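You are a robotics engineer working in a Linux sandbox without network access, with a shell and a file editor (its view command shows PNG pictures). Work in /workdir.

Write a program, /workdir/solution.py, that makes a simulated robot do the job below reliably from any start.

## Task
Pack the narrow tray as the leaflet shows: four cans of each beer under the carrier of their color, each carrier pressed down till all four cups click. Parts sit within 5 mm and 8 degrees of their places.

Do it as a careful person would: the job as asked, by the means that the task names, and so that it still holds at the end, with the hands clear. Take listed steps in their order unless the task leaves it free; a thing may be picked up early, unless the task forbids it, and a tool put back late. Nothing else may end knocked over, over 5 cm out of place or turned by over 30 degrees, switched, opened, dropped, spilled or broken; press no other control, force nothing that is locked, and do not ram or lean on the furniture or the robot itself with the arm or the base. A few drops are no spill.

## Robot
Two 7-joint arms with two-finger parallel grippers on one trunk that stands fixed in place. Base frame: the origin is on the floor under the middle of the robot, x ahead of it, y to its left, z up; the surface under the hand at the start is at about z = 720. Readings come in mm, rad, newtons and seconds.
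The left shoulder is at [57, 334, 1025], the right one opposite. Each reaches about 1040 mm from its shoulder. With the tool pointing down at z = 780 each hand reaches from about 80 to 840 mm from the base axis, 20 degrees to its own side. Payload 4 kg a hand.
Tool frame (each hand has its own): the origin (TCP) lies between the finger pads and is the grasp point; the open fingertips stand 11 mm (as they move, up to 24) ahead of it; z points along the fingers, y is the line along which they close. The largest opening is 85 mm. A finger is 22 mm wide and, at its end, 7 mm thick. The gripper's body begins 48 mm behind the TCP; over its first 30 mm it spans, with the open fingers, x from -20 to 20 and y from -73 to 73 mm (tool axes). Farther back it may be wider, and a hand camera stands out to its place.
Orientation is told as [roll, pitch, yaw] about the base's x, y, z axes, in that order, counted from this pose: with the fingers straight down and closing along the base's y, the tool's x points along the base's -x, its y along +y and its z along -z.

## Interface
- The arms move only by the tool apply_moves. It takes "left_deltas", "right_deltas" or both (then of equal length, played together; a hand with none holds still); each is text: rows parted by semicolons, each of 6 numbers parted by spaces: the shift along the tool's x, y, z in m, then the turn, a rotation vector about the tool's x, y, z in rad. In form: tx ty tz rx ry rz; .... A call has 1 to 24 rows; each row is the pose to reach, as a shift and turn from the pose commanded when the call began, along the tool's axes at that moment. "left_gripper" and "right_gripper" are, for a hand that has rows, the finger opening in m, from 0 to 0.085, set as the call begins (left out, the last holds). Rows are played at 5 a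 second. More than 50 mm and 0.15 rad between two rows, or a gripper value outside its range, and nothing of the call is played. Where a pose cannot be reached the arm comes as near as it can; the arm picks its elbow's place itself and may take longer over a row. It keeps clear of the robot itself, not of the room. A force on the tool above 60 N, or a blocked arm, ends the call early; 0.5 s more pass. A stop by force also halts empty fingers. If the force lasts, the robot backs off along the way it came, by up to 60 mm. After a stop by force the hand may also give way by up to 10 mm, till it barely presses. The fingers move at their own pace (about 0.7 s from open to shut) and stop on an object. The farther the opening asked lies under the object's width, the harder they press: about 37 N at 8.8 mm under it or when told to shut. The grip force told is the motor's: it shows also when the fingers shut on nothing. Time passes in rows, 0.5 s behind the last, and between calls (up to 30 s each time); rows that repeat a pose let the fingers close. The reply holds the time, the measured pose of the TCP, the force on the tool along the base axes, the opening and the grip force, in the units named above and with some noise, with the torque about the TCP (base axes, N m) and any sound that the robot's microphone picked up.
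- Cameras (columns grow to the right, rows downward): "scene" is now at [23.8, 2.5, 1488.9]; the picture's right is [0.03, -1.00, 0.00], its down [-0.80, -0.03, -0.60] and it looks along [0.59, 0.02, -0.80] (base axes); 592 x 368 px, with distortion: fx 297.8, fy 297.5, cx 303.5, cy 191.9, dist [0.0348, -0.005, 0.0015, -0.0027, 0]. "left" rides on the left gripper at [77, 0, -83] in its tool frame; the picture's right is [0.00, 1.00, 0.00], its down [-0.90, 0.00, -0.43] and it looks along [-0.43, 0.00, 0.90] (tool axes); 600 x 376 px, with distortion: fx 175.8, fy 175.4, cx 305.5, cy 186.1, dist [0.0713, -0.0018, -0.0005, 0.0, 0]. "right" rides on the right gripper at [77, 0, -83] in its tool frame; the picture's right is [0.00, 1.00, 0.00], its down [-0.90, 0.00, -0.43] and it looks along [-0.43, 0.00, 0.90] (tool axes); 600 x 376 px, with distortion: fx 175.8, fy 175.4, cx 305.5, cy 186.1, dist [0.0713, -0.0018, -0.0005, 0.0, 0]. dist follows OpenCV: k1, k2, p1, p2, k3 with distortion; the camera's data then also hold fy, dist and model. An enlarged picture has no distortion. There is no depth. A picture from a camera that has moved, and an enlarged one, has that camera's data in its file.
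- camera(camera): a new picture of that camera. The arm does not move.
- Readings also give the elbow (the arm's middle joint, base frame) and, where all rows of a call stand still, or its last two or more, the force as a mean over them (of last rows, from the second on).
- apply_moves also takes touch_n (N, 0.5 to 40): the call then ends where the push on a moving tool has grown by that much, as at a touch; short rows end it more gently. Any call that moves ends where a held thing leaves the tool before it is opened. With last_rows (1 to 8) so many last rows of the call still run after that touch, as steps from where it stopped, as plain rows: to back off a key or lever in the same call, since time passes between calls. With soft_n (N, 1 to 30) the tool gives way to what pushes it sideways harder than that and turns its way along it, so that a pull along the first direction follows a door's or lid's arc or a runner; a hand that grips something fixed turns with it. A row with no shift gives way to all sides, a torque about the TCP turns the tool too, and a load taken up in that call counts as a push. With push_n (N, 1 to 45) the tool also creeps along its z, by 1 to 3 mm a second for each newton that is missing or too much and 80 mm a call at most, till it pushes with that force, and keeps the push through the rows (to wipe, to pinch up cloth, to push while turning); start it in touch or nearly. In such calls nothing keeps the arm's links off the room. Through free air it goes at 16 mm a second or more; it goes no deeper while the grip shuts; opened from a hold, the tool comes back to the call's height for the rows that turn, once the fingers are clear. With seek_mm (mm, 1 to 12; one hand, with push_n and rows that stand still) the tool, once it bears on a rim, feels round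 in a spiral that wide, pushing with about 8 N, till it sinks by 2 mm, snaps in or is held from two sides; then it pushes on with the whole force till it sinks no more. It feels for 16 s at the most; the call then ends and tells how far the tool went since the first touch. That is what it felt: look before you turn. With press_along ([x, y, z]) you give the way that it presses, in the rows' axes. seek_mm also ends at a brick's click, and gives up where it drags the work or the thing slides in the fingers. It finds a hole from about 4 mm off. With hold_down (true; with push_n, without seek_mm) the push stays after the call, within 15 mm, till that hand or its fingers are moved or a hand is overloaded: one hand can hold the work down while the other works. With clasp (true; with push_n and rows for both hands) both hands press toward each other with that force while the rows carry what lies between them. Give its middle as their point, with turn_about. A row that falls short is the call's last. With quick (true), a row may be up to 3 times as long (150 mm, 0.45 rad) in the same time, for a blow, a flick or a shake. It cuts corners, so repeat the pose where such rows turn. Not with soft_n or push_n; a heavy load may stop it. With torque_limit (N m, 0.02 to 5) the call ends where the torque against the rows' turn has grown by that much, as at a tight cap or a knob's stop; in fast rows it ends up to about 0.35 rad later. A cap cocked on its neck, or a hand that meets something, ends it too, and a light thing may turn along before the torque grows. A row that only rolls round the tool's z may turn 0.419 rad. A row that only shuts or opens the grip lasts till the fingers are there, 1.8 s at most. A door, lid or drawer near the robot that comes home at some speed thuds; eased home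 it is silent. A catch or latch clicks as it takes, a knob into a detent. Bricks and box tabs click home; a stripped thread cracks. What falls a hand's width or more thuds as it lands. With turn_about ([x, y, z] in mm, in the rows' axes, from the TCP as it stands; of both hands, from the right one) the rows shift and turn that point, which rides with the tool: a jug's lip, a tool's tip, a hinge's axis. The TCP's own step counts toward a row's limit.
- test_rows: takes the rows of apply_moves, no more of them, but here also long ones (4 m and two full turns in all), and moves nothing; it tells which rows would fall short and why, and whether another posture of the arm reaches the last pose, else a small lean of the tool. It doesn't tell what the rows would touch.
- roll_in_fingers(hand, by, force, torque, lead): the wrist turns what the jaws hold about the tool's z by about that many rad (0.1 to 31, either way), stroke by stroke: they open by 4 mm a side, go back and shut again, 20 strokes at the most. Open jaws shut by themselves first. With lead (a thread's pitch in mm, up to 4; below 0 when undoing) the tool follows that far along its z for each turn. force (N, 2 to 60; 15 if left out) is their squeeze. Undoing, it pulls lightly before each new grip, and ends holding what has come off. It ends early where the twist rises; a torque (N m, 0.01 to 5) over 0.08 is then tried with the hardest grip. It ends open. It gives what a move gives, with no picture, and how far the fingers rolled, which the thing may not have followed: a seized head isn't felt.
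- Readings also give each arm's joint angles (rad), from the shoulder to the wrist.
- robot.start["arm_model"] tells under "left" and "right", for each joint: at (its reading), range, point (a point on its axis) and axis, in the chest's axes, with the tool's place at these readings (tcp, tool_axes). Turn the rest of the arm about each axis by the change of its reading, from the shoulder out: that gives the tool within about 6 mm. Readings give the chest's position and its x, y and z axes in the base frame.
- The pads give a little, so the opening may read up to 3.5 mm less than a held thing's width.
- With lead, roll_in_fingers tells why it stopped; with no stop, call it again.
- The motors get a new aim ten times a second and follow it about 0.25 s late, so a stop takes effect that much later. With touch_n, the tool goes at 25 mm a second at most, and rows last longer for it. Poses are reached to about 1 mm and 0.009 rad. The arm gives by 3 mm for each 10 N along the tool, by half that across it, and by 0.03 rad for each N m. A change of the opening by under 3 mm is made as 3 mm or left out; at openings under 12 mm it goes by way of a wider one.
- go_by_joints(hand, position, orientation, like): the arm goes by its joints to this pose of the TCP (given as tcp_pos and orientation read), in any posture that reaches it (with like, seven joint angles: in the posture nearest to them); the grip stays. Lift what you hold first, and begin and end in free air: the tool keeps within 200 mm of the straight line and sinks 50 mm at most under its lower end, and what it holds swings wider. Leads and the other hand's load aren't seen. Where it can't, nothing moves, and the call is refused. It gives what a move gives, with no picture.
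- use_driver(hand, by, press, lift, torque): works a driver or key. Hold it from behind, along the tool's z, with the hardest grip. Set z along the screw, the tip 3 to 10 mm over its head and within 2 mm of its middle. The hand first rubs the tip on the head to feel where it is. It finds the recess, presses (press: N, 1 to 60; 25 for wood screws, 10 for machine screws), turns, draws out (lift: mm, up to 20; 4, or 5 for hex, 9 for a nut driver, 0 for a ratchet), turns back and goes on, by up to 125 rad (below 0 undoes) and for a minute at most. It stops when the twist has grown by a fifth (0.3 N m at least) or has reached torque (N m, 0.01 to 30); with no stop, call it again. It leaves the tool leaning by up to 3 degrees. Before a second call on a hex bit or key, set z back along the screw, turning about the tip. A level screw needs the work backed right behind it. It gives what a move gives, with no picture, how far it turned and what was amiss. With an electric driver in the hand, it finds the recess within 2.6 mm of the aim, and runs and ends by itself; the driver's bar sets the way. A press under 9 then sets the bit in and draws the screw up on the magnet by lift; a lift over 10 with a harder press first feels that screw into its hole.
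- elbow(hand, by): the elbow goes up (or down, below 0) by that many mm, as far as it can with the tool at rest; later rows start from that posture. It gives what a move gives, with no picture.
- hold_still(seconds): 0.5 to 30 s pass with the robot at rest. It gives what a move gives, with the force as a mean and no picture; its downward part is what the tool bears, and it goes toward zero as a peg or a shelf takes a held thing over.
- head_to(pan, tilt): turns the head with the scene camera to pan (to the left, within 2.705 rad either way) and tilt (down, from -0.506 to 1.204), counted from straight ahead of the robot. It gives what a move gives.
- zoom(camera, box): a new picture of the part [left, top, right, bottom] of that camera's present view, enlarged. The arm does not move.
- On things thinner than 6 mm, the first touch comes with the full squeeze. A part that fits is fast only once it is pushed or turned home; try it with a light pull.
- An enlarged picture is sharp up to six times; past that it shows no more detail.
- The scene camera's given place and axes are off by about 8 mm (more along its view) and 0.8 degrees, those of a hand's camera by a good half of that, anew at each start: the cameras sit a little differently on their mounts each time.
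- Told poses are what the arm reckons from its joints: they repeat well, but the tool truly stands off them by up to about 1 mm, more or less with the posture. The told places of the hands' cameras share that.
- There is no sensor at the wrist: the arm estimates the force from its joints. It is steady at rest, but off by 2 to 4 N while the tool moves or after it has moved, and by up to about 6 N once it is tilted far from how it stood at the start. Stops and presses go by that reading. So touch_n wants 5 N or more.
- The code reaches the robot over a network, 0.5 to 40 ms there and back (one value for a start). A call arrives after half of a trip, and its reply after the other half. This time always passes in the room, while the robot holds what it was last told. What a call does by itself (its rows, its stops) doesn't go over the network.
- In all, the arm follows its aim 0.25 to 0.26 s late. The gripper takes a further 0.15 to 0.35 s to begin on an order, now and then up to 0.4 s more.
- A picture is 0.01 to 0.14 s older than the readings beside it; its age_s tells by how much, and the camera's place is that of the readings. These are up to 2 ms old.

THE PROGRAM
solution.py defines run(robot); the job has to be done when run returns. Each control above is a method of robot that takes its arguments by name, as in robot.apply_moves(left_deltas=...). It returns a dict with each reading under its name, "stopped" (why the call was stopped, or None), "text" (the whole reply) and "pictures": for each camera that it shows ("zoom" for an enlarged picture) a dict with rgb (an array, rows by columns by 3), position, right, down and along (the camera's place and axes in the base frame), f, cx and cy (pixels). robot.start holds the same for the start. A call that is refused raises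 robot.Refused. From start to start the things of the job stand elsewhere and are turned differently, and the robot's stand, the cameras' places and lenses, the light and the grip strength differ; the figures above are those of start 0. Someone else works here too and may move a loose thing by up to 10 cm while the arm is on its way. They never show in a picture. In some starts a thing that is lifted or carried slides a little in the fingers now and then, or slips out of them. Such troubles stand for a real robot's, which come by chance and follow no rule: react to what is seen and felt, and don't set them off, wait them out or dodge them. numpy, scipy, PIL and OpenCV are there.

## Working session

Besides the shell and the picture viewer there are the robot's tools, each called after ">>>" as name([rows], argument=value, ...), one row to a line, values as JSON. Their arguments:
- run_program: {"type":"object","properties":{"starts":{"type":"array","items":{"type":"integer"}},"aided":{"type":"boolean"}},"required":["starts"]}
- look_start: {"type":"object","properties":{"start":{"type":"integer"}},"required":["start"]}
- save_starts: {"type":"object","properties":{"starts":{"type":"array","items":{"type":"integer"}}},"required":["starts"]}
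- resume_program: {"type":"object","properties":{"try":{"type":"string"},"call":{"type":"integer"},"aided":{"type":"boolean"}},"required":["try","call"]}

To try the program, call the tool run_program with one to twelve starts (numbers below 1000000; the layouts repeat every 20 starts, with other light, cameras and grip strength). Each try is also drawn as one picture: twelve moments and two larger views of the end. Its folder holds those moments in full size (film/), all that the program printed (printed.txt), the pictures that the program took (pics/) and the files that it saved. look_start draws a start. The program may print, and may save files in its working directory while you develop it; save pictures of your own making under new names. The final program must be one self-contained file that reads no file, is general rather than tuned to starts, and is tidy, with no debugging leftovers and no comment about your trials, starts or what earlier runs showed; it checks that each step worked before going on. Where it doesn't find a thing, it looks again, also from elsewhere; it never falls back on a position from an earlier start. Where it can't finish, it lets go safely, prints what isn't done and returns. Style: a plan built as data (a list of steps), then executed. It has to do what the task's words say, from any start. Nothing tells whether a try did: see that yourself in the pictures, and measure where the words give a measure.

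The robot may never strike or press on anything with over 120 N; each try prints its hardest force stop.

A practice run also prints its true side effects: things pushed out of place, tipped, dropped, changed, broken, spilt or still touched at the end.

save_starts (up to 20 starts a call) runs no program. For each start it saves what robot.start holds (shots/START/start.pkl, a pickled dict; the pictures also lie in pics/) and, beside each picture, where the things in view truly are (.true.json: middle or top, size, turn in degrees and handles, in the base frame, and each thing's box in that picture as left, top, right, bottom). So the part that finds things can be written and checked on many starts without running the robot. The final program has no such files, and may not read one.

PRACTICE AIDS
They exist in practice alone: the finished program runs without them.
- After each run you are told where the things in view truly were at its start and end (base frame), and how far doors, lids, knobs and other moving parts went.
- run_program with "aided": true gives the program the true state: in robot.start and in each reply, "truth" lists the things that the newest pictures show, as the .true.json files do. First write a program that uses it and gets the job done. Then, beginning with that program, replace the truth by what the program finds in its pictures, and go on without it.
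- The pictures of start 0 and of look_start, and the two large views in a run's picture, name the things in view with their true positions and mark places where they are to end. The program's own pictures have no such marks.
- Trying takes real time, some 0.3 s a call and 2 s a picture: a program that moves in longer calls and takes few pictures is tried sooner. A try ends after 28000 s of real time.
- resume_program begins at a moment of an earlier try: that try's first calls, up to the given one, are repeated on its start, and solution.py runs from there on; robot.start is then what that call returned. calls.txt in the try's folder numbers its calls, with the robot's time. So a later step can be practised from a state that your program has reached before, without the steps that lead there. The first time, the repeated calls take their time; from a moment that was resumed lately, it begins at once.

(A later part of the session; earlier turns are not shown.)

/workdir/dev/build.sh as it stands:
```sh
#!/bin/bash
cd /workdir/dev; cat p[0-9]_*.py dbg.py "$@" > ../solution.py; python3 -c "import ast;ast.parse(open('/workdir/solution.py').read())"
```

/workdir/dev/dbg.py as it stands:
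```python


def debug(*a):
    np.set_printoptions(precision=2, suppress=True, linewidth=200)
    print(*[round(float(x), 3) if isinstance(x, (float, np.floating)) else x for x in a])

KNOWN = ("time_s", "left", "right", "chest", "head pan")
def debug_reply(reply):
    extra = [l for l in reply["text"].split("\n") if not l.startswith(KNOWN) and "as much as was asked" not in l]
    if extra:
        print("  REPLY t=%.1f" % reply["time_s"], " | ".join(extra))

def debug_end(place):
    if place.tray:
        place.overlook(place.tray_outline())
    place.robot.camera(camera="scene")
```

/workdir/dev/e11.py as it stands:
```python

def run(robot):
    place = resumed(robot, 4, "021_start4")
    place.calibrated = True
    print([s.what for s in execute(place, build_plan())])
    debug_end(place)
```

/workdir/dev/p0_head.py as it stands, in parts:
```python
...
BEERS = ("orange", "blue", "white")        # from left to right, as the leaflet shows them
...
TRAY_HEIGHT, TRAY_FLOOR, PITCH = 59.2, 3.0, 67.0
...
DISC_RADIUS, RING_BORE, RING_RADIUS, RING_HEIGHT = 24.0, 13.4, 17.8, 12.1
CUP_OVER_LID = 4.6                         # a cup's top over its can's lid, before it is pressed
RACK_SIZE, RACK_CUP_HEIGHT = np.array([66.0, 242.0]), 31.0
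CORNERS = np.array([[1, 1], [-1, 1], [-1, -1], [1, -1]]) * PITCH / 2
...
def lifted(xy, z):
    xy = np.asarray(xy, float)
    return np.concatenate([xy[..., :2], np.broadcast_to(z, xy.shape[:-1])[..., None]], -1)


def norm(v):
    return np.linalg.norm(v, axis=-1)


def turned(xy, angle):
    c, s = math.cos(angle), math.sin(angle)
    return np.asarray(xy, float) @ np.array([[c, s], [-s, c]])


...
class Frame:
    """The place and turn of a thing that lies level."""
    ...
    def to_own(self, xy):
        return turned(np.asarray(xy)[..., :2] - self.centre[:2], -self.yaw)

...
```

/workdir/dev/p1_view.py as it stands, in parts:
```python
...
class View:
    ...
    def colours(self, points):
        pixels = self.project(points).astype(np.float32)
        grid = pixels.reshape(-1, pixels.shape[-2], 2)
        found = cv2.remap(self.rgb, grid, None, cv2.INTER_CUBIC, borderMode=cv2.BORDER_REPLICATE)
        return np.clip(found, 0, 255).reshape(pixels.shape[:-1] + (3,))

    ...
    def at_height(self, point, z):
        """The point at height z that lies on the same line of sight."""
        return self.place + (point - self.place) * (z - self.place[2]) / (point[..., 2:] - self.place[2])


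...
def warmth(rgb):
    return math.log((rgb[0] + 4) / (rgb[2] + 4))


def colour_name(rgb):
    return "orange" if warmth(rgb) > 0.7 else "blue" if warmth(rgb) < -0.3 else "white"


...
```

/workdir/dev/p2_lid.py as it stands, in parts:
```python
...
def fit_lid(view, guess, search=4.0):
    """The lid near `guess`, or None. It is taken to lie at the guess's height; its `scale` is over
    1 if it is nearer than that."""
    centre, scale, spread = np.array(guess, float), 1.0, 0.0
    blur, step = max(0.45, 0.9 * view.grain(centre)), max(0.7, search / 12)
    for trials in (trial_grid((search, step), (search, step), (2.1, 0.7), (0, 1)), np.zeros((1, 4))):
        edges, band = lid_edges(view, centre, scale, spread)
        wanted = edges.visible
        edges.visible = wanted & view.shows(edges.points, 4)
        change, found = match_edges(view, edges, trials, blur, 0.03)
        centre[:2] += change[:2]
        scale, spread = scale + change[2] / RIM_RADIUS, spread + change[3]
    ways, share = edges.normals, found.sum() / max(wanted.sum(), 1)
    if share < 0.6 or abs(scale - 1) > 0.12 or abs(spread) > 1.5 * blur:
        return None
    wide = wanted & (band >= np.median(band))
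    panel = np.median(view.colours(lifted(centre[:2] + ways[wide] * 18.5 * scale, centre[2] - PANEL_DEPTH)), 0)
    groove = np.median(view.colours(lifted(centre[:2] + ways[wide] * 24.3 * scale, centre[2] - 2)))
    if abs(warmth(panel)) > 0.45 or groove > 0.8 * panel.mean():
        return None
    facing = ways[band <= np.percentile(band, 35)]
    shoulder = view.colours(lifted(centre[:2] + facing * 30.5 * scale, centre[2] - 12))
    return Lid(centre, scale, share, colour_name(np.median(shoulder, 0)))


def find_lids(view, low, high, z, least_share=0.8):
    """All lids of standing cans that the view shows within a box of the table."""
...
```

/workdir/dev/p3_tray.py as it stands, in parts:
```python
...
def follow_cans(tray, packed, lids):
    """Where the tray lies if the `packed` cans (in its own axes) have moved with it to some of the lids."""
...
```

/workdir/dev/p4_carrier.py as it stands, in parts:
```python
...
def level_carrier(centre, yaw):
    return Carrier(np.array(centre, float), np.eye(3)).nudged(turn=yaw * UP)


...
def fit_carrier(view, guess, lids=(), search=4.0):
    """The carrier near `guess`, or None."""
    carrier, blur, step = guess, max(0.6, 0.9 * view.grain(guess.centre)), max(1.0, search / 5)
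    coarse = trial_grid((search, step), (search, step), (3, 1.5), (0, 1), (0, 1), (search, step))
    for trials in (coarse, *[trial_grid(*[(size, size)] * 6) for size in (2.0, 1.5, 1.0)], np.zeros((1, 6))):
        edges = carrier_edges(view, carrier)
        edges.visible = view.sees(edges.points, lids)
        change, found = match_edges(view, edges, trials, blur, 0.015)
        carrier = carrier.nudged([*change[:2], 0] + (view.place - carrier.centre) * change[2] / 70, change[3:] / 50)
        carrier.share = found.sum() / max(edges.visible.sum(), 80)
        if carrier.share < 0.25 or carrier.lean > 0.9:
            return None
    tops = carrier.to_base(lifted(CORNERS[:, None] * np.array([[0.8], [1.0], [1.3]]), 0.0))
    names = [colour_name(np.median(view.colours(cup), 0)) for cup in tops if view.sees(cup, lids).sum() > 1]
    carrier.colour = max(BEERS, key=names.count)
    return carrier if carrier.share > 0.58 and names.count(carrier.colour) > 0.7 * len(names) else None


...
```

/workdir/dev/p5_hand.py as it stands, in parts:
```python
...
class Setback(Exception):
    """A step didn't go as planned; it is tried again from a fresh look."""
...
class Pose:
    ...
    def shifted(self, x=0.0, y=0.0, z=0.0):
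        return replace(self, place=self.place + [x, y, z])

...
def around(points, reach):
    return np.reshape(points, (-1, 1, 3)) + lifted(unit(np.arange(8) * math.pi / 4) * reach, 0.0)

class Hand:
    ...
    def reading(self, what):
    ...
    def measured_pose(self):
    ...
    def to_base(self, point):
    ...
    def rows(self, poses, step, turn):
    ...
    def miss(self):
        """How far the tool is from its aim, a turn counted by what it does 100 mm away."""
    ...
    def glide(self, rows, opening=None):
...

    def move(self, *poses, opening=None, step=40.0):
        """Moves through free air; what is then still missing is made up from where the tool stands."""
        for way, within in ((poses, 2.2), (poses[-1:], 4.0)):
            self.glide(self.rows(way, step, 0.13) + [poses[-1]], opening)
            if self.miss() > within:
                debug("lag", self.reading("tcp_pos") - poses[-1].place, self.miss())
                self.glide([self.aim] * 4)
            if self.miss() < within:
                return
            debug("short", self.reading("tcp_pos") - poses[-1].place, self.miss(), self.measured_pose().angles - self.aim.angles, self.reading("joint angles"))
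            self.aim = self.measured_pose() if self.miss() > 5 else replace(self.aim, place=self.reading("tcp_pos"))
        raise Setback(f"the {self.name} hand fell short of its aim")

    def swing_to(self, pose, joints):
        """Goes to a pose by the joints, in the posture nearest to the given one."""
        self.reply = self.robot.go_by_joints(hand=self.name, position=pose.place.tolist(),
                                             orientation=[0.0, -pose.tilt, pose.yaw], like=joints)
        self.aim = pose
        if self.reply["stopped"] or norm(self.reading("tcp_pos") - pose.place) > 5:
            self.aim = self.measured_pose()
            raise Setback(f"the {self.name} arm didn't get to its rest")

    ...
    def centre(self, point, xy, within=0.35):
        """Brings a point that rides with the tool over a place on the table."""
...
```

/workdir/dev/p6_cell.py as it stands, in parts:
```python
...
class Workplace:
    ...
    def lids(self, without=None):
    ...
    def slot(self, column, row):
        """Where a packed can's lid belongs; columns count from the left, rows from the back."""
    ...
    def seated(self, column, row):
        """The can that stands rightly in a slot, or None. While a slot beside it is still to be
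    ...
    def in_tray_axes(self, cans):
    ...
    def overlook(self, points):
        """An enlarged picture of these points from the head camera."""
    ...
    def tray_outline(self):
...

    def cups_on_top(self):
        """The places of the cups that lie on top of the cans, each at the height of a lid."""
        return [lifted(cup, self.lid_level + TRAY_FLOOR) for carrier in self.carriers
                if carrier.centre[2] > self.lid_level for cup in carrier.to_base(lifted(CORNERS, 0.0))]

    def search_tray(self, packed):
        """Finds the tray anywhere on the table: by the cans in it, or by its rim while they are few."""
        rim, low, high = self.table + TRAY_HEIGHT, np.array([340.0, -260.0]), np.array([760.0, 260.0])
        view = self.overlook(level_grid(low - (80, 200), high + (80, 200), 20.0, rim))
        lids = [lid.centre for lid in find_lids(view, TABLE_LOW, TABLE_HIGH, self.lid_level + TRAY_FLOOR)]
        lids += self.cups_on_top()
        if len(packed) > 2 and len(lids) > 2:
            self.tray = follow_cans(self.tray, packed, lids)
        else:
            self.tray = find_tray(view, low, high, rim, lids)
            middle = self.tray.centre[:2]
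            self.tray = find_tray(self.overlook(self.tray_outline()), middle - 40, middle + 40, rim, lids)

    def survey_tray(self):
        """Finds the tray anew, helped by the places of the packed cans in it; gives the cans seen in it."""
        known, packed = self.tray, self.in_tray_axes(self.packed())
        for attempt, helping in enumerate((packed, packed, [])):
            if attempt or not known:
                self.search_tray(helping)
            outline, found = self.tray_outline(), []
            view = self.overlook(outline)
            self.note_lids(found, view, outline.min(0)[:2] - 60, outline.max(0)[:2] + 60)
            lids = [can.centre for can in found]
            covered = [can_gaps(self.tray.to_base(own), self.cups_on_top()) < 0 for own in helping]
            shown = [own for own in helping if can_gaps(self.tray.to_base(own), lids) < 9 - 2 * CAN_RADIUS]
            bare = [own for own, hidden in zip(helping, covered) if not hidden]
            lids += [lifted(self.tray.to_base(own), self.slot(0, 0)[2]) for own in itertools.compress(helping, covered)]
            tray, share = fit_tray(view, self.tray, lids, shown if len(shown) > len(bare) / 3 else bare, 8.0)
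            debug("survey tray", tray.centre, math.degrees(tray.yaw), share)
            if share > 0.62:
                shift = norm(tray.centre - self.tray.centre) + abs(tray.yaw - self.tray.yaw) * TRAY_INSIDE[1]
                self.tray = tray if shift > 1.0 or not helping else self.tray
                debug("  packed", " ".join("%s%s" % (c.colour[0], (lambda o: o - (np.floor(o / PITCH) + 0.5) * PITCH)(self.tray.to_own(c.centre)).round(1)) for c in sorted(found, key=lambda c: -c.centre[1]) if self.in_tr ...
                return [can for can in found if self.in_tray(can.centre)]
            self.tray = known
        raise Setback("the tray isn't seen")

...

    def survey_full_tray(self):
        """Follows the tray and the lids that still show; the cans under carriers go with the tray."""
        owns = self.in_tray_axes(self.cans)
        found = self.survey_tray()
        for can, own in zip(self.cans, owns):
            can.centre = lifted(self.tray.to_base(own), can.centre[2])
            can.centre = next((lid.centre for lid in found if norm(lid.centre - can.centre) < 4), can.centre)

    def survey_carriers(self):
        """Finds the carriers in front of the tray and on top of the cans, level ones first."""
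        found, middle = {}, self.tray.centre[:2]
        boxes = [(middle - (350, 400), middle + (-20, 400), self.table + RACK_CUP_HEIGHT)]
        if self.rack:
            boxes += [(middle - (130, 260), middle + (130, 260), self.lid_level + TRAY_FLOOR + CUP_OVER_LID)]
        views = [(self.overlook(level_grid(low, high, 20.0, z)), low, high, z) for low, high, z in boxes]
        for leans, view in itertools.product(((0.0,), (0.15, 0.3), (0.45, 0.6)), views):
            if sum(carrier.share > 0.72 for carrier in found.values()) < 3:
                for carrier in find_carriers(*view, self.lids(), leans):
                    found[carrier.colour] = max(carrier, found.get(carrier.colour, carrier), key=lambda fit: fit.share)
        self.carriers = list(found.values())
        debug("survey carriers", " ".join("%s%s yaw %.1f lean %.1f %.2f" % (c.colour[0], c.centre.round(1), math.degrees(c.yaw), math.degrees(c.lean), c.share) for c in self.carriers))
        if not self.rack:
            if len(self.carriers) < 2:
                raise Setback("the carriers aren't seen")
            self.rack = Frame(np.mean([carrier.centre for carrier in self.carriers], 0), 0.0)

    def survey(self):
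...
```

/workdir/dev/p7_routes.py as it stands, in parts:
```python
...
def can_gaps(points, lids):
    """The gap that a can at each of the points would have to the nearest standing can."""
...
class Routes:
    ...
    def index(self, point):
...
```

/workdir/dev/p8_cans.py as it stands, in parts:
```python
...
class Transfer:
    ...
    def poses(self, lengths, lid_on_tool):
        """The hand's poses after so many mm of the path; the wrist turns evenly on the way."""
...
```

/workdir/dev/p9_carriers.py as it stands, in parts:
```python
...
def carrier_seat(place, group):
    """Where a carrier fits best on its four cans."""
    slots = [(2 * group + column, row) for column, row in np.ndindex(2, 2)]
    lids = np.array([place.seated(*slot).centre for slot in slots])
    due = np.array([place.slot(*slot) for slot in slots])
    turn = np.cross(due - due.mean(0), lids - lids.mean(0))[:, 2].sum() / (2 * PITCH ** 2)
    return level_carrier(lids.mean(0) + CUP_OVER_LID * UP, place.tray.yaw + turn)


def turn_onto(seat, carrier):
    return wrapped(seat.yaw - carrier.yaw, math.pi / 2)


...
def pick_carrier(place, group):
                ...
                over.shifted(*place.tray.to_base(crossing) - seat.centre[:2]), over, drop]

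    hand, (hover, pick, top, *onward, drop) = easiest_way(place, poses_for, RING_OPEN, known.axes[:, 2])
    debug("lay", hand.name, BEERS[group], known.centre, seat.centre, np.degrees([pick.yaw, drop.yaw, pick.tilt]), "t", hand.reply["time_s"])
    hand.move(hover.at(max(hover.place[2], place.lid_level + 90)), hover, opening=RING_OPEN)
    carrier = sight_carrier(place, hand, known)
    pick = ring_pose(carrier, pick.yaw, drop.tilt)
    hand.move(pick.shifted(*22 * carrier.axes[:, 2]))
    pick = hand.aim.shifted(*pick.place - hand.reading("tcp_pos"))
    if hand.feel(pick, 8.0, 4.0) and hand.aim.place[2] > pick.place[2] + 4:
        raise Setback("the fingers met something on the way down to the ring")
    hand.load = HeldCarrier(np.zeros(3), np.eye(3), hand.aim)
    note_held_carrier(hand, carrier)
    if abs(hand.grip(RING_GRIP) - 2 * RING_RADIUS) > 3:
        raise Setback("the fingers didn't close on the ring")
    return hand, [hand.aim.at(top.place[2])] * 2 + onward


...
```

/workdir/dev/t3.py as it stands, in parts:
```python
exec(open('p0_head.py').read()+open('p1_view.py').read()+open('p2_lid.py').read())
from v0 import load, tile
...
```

```bash
cd /workdir/dev; python3 - <<'E'
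s=open('p1_view.py').read()
s=s.replace('''def colour_name(rgb):
    return "orange" if warmth(rgb) > 0.7 else "blue" if warmth(rgb) < -0.3 else "white"
''','''def colour_name(rgb, least_orange):
    return "orange" if warmth(rgb) > least_orange else "blue" if warmth(rgb) < -0.25 else "white"
''')
open('p1_view.py','w').write(s)
s=open('p2_lid.py').read()
s=s.replace("colour_name(np.median(shoulder, 0))","colour_name(np.median(shoulder, 0), 0.6)")
open('p2_lid.py','w').write(s)
s=open('p4_carrier.py').read()
s=s.replace("colour_name(np.median(view.colours(cup), 0))","colour_name(np.median(view.colours(cup), 0), 0.31)")
open('p4_carrier.py','w').write(s)

s=open('p0_head.py').read()
s+='''

def fitted_frame(owns, points, z):
    """The frame in which the points lie most nearly at the places `owns`."""
    owns, points = np.asarray(owns), np.asarray(points)[:, :2]
    products = (owns - owns.mean(0)).T @ (points - points.mean(0))
    yaw = math.atan2(products[0, 1] - products[1, 0], np.trace(products))
    return Frame(lifted(points.mean(0) - turned(owns.mean(0), yaw), z), yaw)
'''
open('p0_head.py','w').write(s)

s=open('p6_cell.py').read()
a=s.index("    def cups_on_top(self):"); b=s.index("    def search_tray(")
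s=s[:a]+s[b:]
s=s.replace("        lids += self.cups_on_top()\n","")
s=s.replace('''            covered = [can_gaps(self.tray.to_base(own), self.cups_on_top()) < 0 for own in helping]
''','').replace('''            bare = [own for own, hidden in zip(helping, covered) if not hidden]
            lids += [lifted(self.tray.to_base(own), self.slot(0, 0)[2]) for own in itertools.compress(helping, covered)]
''','').replace("shown if len(shown) > len(bare) / 3 else bare","shown if len(shown) > len(helping) / 3 else helping")
a=s.index("    def survey_full_tray(self):"); b=s.index("    def survey_carriers(self):")
s=s[:a]+'''    def survey_full_tray(self):
        """Follows the full tray, whose rim is mostly hidden, by the bare lids and the pressed cups."""
        outline, z = around(self.tray_outline(), 40).reshape(-1, 3), self.lid_level + TRAY_FLOOR
        tops = [lid.centre for lid in find_lids(self.overlook(outline), outline.min(0) - 60, outline.max(0) + 60, z)]
        covered = []
        for carrier in self.carriers:
            if self.snaps[BEERS.index(carrier.colour)]:
                tops += list(self.head.at_height(carrier.to_base(lifted(CORNERS, 0.0)), z + CUP_OVER_LID - CLICK_TRAVEL))
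            elif carrier.centre[2] > z:
                covered.append(carrier.colour)
        if len(tops) < 3:
            raise Setback("the packed cans aren't seen")
        owns, tops = np.array(self.in_tray_axes(self.cans)), lifted(tops, z)
        telling = [own for own, can in zip(owns, self.cans) if can.colour not in covered]
        for tray in (self.tray, follow_cans(self.tray, telling, tops)):
            gaps = norm(tray.to_base(owns)[:, None] - tops[:, :2])
            shown, nearest = gaps.min(1) < 6, tops[gaps.argmin(1)]
            if shown.sum() > max(2, 0.9 * len(tops)):
                self.tray = fitted_frame(owns[shown], nearest[shown], tray.centre[2])
                for can, own, top, seen in zip(self.cans, owns, nearest, shown):
                    can.centre = top if seen else lifted(self.tray.to_base(own), z)
                debug("survey full", self.tray.centre, math.degrees(self.tray.yaw), shown.sum(), " ".join("%s%s" % (c.colour[0], (lambda o: o - (np.floor(o / PITCH) + 0.5) * PITCH)(self.tray.to_own(c.centre)).round(1)) for c in sorted(self.cans, key=lambda c: -c.centre[1])))
                return
        raise Setback("the packed cans don't stand as they did")

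'''+s[b:]
s=s.replace("middle - (130, 260), middle + (130, 260)","middle - (180, 310), middle + (180, 310)")
open('p6_cell.py','w').write(s)
s=open('p0_head.py').read()
s=s.replace("CUP_OVER_LID = 4.6                         # a cup's top over its can's lid, before it is pressed","CUP_OVER_LID, CLICK_TRAVEL = 4.6, 1.4      # a cup's top over its can's lid, and how far it sinks")
open('p0_head.py','w').write(s)

s=open('p9_carriers.py').read()
a=s.index("    slots = [(2 * group"); b=s.index("def turn_onto")
s=s[:a]+'''    lids = [place.seated(2 * group + column, row).centre for column, row in ((0, 0), (0, 1), (1, 1), (1, 0))]
    frame = fitted_frame(CORNERS, lids, lids[0][2] + CUP_OVER_LID)
    return level_carrier(frame.centre, frame.yaw)


'''+s[b:]
open('p9_carriers.py','w').write(s)

s=open('p5_hand.py').read()
a=s.index("    def move(self"); b=s.index("    def swing_to(")
s=s[:a]+'''    def move(self, *poses, opening=None, step=40.0):
        """Moves through free air, and reckons on from where the tool then stands."""
        for way in (poses, poses[-1:], poses[-1:]):
            self.glide(self.rows(way, step, 0.13) + [poses[-1]], opening)
            if self.miss() < 3.5:
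                self.aim = replace(self.aim, place=self.reading("tcp_pos"))
                return
            debug("short", self.reading("tcp_pos") - poses[-1].place, self.miss(), self.measured_pose().angles - self.aim.angles, self.reading("joint angles"))
            self.glide([self.aim] * 3)
            self.aim = self.measured_pose()
        raise Setback(f"the {self.name} hand fell short of its aim")

'''+s[b:]
open('p5_hand.py','w').write(s)
s=open('p9_carriers.py').read()
s=s.replace('''    pick = hand.aim.shifted(*pick.place - hand.reading("tcp_pos"))\n''','')
open('p9_carriers.py','w').write(s)
E
grep -n "CORNERS = " p0_head.py; grep -n "def slot" -A3 p6_cell.py; ./build.sh res.py e11.py
```

```text
27:CORNERS = np.array([[1, 1], [-1, 1], [-1, -1], [1, -1]]) * PITCH / 2
62:    def slot(self, column, row):
63-        """Where a packed can's lid belongs; columns count from the left, rows from the back."""
64-        return lifted(self.tray.to_base(np.array([0.5 - row, 2.5 - column]) * PITCH), self.lid_level + TRAY_FLOOR)
65-
```

>>> resume_program(try="021_start4", call=449)

```text
start 4: the program ran to its end; ended at 756 s after 136 calls; force stops 0; side effects: none; picture: runs/030_start4/film.png
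truly, at the start (base frame, mm): 
truly, at the end (base frame, mm): narrow can tray middle [582.0, -89.0, 750.0], turned -90.0 degrees; orange can carrier middle [582.0, 45.0, 883.0], turned -89.0 degrees; blue can carrier middle [582.0, -87.0, 883.0], turned -90.0 degrees; white can carrier middle [583.0, -221.0, 883.0], turned -90.0 degrees; amber ale can middle [615.0, 79.0, 802.0], turned -7.0 degrees; amber ale can middle [548.0, 78.0, 802.0], turned -125.0 degrees; amber ale can middle [549.0, 11.0, 802.0], turned 53.0 degrees; amber ale can middle [615.0, 12.0, 802.0], turned 55.0 degrees; pale ale can middle [615.0, -54.0, 802.0], turned -53.0 degrees; pale ale can middle [549.0, -54.0, 802.0], turned 13.0 degrees; pale ale can middle [549.0, -121.0, 802.0], turned 106.0 degrees; pale ale can middle [616.0, -120.0, 802.0], turned -86.0 degrees; wheat beer can middle [550.0, -188.0, 802.0], turned 163.0 degrees; wheat beer can middle [616.0, -187.0, 802.0], turned 109.0 degrees; wheat beer can middle [550.0, -254.0, 802.0], turned 165.0 degrees; wheat beer can middle [617.0, -254.0, 802.0], turned 48.0 degrees
 1.7] b[0.7 1.4] w[1.8 2.9] w[1.8 2. ] w[-0.1  3.3] w[ 1.2 -0.4]
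lay right blue [ 406.77 -255.46  748.52] [580.89 -88.69 884.25] [ 0.   -0.44  0.43] t 574.1
 sighted [-1.32  0.19  1.97] -0.319 0.372 0.822
 held [-0.12  0.17 -1.79] 0.089 [-0.07 -0.37] 0.754
 laid True [-0.19 -0.26 -0.56] [0. 0.]
survey carriers w[404.   74.7 751.6] yaw 0.2 lean 0.2 0.89 b[578.5 -88.3 885.8] yaw -0.1 lean 0.2 0.80 o[580.5  43.8 882.5] yaw 0.9 lean 0.2 0.83
survey full [580.13 -89.74 779.35] 0.143 8 o[0.1 0. ] o[ 0.  -0.9] o[0.8 0. ] o[ 0.7 -0.9] b[2.2 0.9] b[0.1 0.3] b[0.2 1.7] b[0.7 1.4] w[1.8 2.8] w[1.7 2. ] w[-0.1  3.3] w[ 1.2 -0.4]
press right blue [0. 0.] t 642.3
  REPLY t=655.1 heard: snap
  cup 28.0 [0.72 0.01 1.5 ] [0.92 1.31 0.9 ] 1
  REPLY t=662.9 heard: snap
  cup 28.0 [ 0.32 -0.59  1.4 ] [0.42 0.01 0.5 ] 2
  REPLY t=670.2 heard: snap, snap
  cup 28.0 [-0.38 -0.29  1.5 ] [ 0.22 -0.39  0.4 ] 4
  cup 28.0 [-0.18 -0.29  0.3 ] [0.32 0.11 0.3 ] 4
survey carriers w[404.2  74.7 751.5] yaw 0.2 lean 0.2 0.90 b[580.7 -87.5 883.8] yaw 0.6 lean 0.1 0.83 o[580.5  44.7 883. ] yaw 0.7 lean 0.2 0.84
survey full [580.66 -89.04 779.35] 0.18 12 o[0.3 0. ] o[ 0.2 -0.5] o[ 0.7 -0. ] o[ 0.6 -0.6] b[0.6 1.7] b[0.6 1.2] b[1.2 1.6] b[1.2 1.1] w[1.6 1.8] w[1.8 1.7] w[-0.3  3. ] w[ 1.1 -0.6]
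lay right white [404.16  74.71 751.49] [ 582.11 -221.59  884.25] [0.   0.18 0.04] t 682.7
 sighted [ 0.94  0.26 -1.02] -0.177 0.251 0.856
 held [-0.23  0.44 -0.81] 0.134 [-0.53  0.11] 0.718
 laid True [-0.51  0.26 -0.2 ] [0. 0.]
survey carriers b[580.7 -87.5 883.8] yaw 0.6 lean 0.1 0.82 w[ 582.6 -220.9  883.2] yaw 0.2 lean 0.2 0.86 o[580.6  44.7 883. ] yaw 0.7 lean 0.2 0.85
survey full [580.67 -89.05 779.35] 0.177 8 o[0.3 0. ] o[ 0.2 -0.6] o[0.7 0. ] o[ 0.6 -0.6] b[0.7 1.7] b[0.6 1.2] b[1.2 1.6] b[1.1 1.1] w[1.6 1.8] w[1.8 1.7] w[-0.3  3. ] w[ 1.1 -0.6]
press right white [0. 0.] t 715.9
  REPLY t=727.5 heard: snap
  cup 28.0 [ 0.42 -0.54  1.6 ] [1.52 0.46 1.1 ] 1
  REPLY t=735.0 heard: snap
  cup 28.0 [ 0.42 -0.05  1.6 ] [0.42 0.75 0.7 ] 2
  REPLY t=742.5 heard: snap, snap
  cup 28.0 [ 0.84 -0.05  1.4 ] [ 0.34 -0.75 -0.1 ] 4
  cup 28.0 [-0.16 -0.54  0.2 ] [0.64 0.06 0.1 ] 4
survey carriers b[580.9 -87.  884. ] yaw 0.5 lean 0.2 0.80 w[ 584.2 -220.5  882. ] yaw 0.6 lean 0.2 0.82 o[580.9  45.  882.9] yaw 0.8 lean 0.2 0.84
survey full [581.33 -88.31 779.35] 0.366 12 o[ 0.4 -0.4] o[ 0.4 -0.9] o[ 0.7 -0.4] o[ 0.6 -0.9] b[0.5 1.3] b[0.5 1.1] b[0.7 1.1] b[0.8 1. ] w[1.1 2.1] w[1.  1.9] w[1.5 2.2] w[1.4 2. ]
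[]
```

```bash
cd /workdir/runs/030_start4; grep -v "packed\|snap" printed.txt | cut -c1-260 | head -120
```

```text
survey carriers w[403.6  74.5 752.6] yaw 0.3 lean 0.3 0.92 b[ 406.6 -255.4  748.8] yaw 0.4 lean 0.6 0.87 o[407.4 -90.3 746.5] yaw 0.4 lean 0.7 0.77
survey full [579.77 -88.96 779.35] 0.158 12 o[1.  1.1] o[-0.1  0.1] o[0.6 0.9] o[ 0.2 -0.9] b[2.1 0.6] b[ 0.2 -0.1] b[0.1 1.3] b[0.7 1. ] w[1.8 2.5] w[1.7 1.7] w[-0.   2.9] w[ 1.3 -0.8]
lay right orange [407.39 -90.28 746.46] [579.81  45.34 884.25] [0.   0.36 0.52] t 547.3
 sighted [-2.24  0.39  3.72] -0.322 0.355 0.824
 held [ 0.44  0.27 -0.43] -0.156 [-0.07  0.31] 0.771
 laid True [ 0.11  0.19 -0.4 ] [0. 0.]
survey carriers w[403.7  74.6 752.4] yaw 0.2 lean 0.3 0.91 b[ 406.7 -255.3  748.7] yaw 0.4 lean 0.5 0.86 o[579.3  45.7 884. ] yaw 0.9 lean 0.2 0.88
survey full [579.78 -88.95 779.35] 0.156 8 o[1.  1.1] o[-0.1  0.1] o[0.6 0.9] o[ 0.2 -0.9] b[2.1 0.6] b[ 0.1 -0.1] b[0.2 1.3] b[0.6 1. ] w[1.8 2.5] w[1.7 1.7] w[-0.   2.9] w[ 1.3 -0.8]
press left orange [0. 0.] t 547.3
  cup 28.0 [ 0.11 -0.09  1.1 ] [ 1.51 -0.19  0.5 ] 1
  cup 28.0 [0.71 0.88 0.9 ] [1.01 0.48 0.2 ] 2
  cup 28.0 [ 0.24 -0.52  1.1 ] [ 0.34 -1.32 -0.3 ] 4
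  cup 28.0 [ 0.04  0.01 -0.2 ] [ 0.24 -0.39 -0.2 ] 4
survey carriers w[403.7  74.6 752.4] yaw 0.2 lean 0.3 0.92 b[ 406.8 -255.5  748.5] yaw 0.4 lean 0.6 0.87 o[580.5  43.8 882.5] yaw 1.0 lean 0.3 0.84
survey full [580.09 -89.76 779.35] 0.146 12 o[ 0.1 -0. ] o[ 0. -1.] o[0.8 0. ] o[ 0.7 -0.9] b[2.2 0.9] b[0.1 0.3] b[0.2 1.7] b[0.7 1.4] w[1.8 2.9] w[1.8 2. ] w[-0.1  3.3] w[ 1.2 -0.4]
lay right blue [ 406.77 -255.46  748.52] [580.89 -88.69 884.25] [ 0.   -0.44  0.43] t 574.1
 sighted [-1.32  0.19  1.97] -0.319 0.372 0.822
 held [-0.12  0.17 -1.79] 0.089 [-0.07 -0.37] 0.754
 laid True [-0.19 -0.26 -0.56] [0. 0.]
survey carriers w[404.   74.7 751.6] yaw 0.2 lean 0.2 0.89 b[578.5 -88.3 885.8] yaw -0.1 lean 0.2 0.80 o[580.5  43.8 882.5] yaw 0.9 lean 0.2 0.83
survey full [580.13 -89.74 779.35] 0.143 8 o[0.1 0. ] o[ 0.  -0.9] o[0.8 0. ] o[ 0.7 -0.9] b[2.2 0.9] b[0.1 0.3] b[0.2 1.7] b[0.7 1.4] w[1.8 2.8] w[1.7 2. ] w[-0.1  3.3] w[ 1.2 -0.4]
press right blue [0. 0.] t 642.3
  cup 28.0 [0.72 0.01 1.5 ] [0.92 1.31 0.9 ] 1
  cup 28.0 [ 0.32 -0.59  1.4 ] [0.42 0.01 0.5 ] 2
  cup 28.0 [-0.38 -0.29  1.5 ] [ 0.22 -0.39  0.4 ] 4
  cup 28.0 [-0.18 -0.29  0.3 ] [0.32 0.11 0.3 ] 4
survey carriers w[404.2  74.7 751.5] yaw 0.2 lean 0.2 0.90 b[580.7 -87.5 883.8] yaw 0.6 lean 0.1 0.83 o[580.5  44.7 883. ] yaw 0.7 lean 0.2 0.84
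survey full [580.66 -89.04 779.35] 0.18 12 o[0.3 0. ] o[ 0.2 -0.5] o[ 0.7 -0. ] o[ 0.6 -0.6] b[0.6 1.7] b[0.6 1.2] b[1.2 1.6] b[1.2 1.1] w[1.6 1.8] w[1.8 1.7] w[-0.3  3. ] w[ 1.1 -0.6]
lay right white [404.16  74.71 751.49] [ 582.11 -221.59  884.25] [0.   0.18 0.04] t 682.7
 sighted [ 0.94  0.26 -1.02] -0.177 0.251 0.856
 held [-0.23  0.44 -0.81] 0.134 [-0.53  0.11] 0.718
 laid True [-0.51  0.26 -0.2 ] [0. 0.]
survey carriers b[580.7 -87.5 883.8] yaw 0.6 lean 0.1 0.82 w[ 582.6 -220.9  883.2] yaw 0.2 lean 0.2 0.86 o[580.6  44.7 883. ] yaw 0.7 lean 0.2 0.85
survey full [580.67 -89.05 779.35] 0.177 8 o[0.3 0. ] o[ 0.2 -0.6] o[0.7 0. ] o[ 0.6 -0.6] b[0.7 1.7] b[0.6 1.2] b[1.2 1.6] b[1.1 1.1] w[1.6 1.8] w[1.8 1.7] w[-0.3  3. ] w[ 1.1 -0.6]
press right white [0. 0.] t 715.9
  cup 28.0 [ 0.42 -0.54  1.6 ] [1.52 0.46 1.1 ] 1
  cup 28.0 [ 0.42 -0.05  1.6 ] [0.42 0.75 0.7 ] 2
  cup 28.0 [ 0.84 -0.05  1.4 ] [ 0.34 -0.75 -0.1 ] 4
  cup 28.0 [-0.16 -0.54  0.2 ] [0.64 0.06 0.1 ] 4
survey carriers b[580.9 -87.  884. ] yaw 0.5 lean 0.2 0.80 w[ 584.2 -220.5  882. ] yaw 0.6 lean 0.2 0.82 o[580.9  45.  882.9] yaw 0.8 lean 0.2 0.84
survey full [581.33 -88.31 779.35] 0.366 12 o[ 0.4 -0.4] o[ 0.4 -0.9] o[ 0.7 -0.4] o[ 0.6 -0.9] b[0.5 1.3] b[0.5 1.1] b[0.7 1.1] b[0.8 1. ] w[1.1 2.1] w[1.  1.9] w[1.5 2.2] w[1.4 2. ]
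[]
```

```bash
cd /workdir/dev && ./build.sh && wc -l ../solution.py && ls && cat p9_plan.py
```

```text
1735 ../solution.py
base.py
build.sh
dbg.py
e1.py
e10.py
e11.py
e12.py
e2.py
e3.py
e4.py
e6.py
e7.py
e8.py
e9.py
lay.py
lib0.py
m1.py
mount0.pkl
mount0_old.pkl
old
p0_head.py
p1_view.py
p2_lid.py
p3_tray.py
p4_carrier.py
p5_hand.py
p6_cell.py
p7_routes.py
p8_cans.py
p8_lying.py
p9_carriers.py
p9_plan.py
res.py
sab.py
t1.py
t10.py
t11.py
t12.py
t13.py
t14.py
t15.py
t16.py
t17.py
t18.py
t19.py
t2.py
t20.py
t21.py
t22.py
t23.py
t24.py
t25.py
t26.py
t27.py
t28.py
t29.py
t3.py
t30.py
t31.py
t4.py
t5.py
t6.py
t7.py
t8.py
t9.py
v0.py

# ---------------------------------------------------------------- the plan

MOST_TRIES, MOST_MOVES = 6, 90


@dataclass
class Step:
    what: str
    act: Callable
    done: Callable
    details: tuple = ()


def hands_are_free(place):
    return not any(hand.load for hand in place.hands)


def free_hands(place):
    """Puts down what a hand still holds after a setback, and opens the fingers."""
    for hand in place.hands:
        width = hand.reading("grip_width")
        if isinstance(hand.load, HeldCan):
            if abs(width - 2 * CAN_RADIUS) < 4:
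                put_can_aside(place, hand)
            hand.grip(JUST_OPEN)
        elif hand.load:
            if abs(width - 2 * RING_RADIUS) < 3:
                put_carrier_back(hand)
            hand.grip(RING_OPEN)
        hand.load = None


def build_plan():
    plan = [Step("put down what the hands hold", free_hands, hands_are_free),
            Step("learn how the cameras sit", Workplace.calibrate, lambda place: place.calibrated),
            Step("look the table over", Workplace.survey, lambda place: place.surveyed),
            Step("have all twelve cans standing", stand_can_up, lambda place: len(place.cans) >= 12)]
    plan += [Step(f"stand two {BEERS[column // 2]} cans in column {column + 1} of the tray",
                  pack_column, column_is_packed, (column,)) for column in range(6)]
    for group, colour in enumerate(BEERS):
        plan += [Step(f"lay the {colour} carrier on its cans", lay_carrier, carrier_is_laid, (group,)),
                 Step(f"press the {colour} carrier till its four cups click", press_carrier, carrier_is_pressed, (group,))]
    return plan


def execute(place, plan):
    """Keeps doing the first step that isn't done; gives the steps that are left if it has to give up."""
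    setbacks = [0] * len(plan)
    for move in range(MOST_MOVES + 1):
        index = next((i for i, step in enumerate(plan) if not step.done(place, *step.details)), len(plan))
        if index == len(plan) or setbacks[index] == MOST_TRIES or move == MOST_MOVES:
            return plan[index:]
        try:
            plan[index].act(place, *plan[index].details)
        except (Setback, place.robot.Refused) as trouble:
            print(f"Setback while trying to {plan[index].what}: {trouble}")
            setbacks[index] += 1
            place.surveyed = False


def run(robot):
    place = Workplace(robot)
    left_over = execute(place, build_plan())
    try:
        free_hands(place)
        for hand in place.hands:
            place.park(hand)
    except (Setback, robot.Refused) as trouble:
        print(f"The hands aren't clear: {trouble}")
    for step in left_over:
        print(f"Not done: {step.what}")
    if not left_over:
        print("The tray is packed and all twelve cups have clicked.")
    debug_end(place)
```

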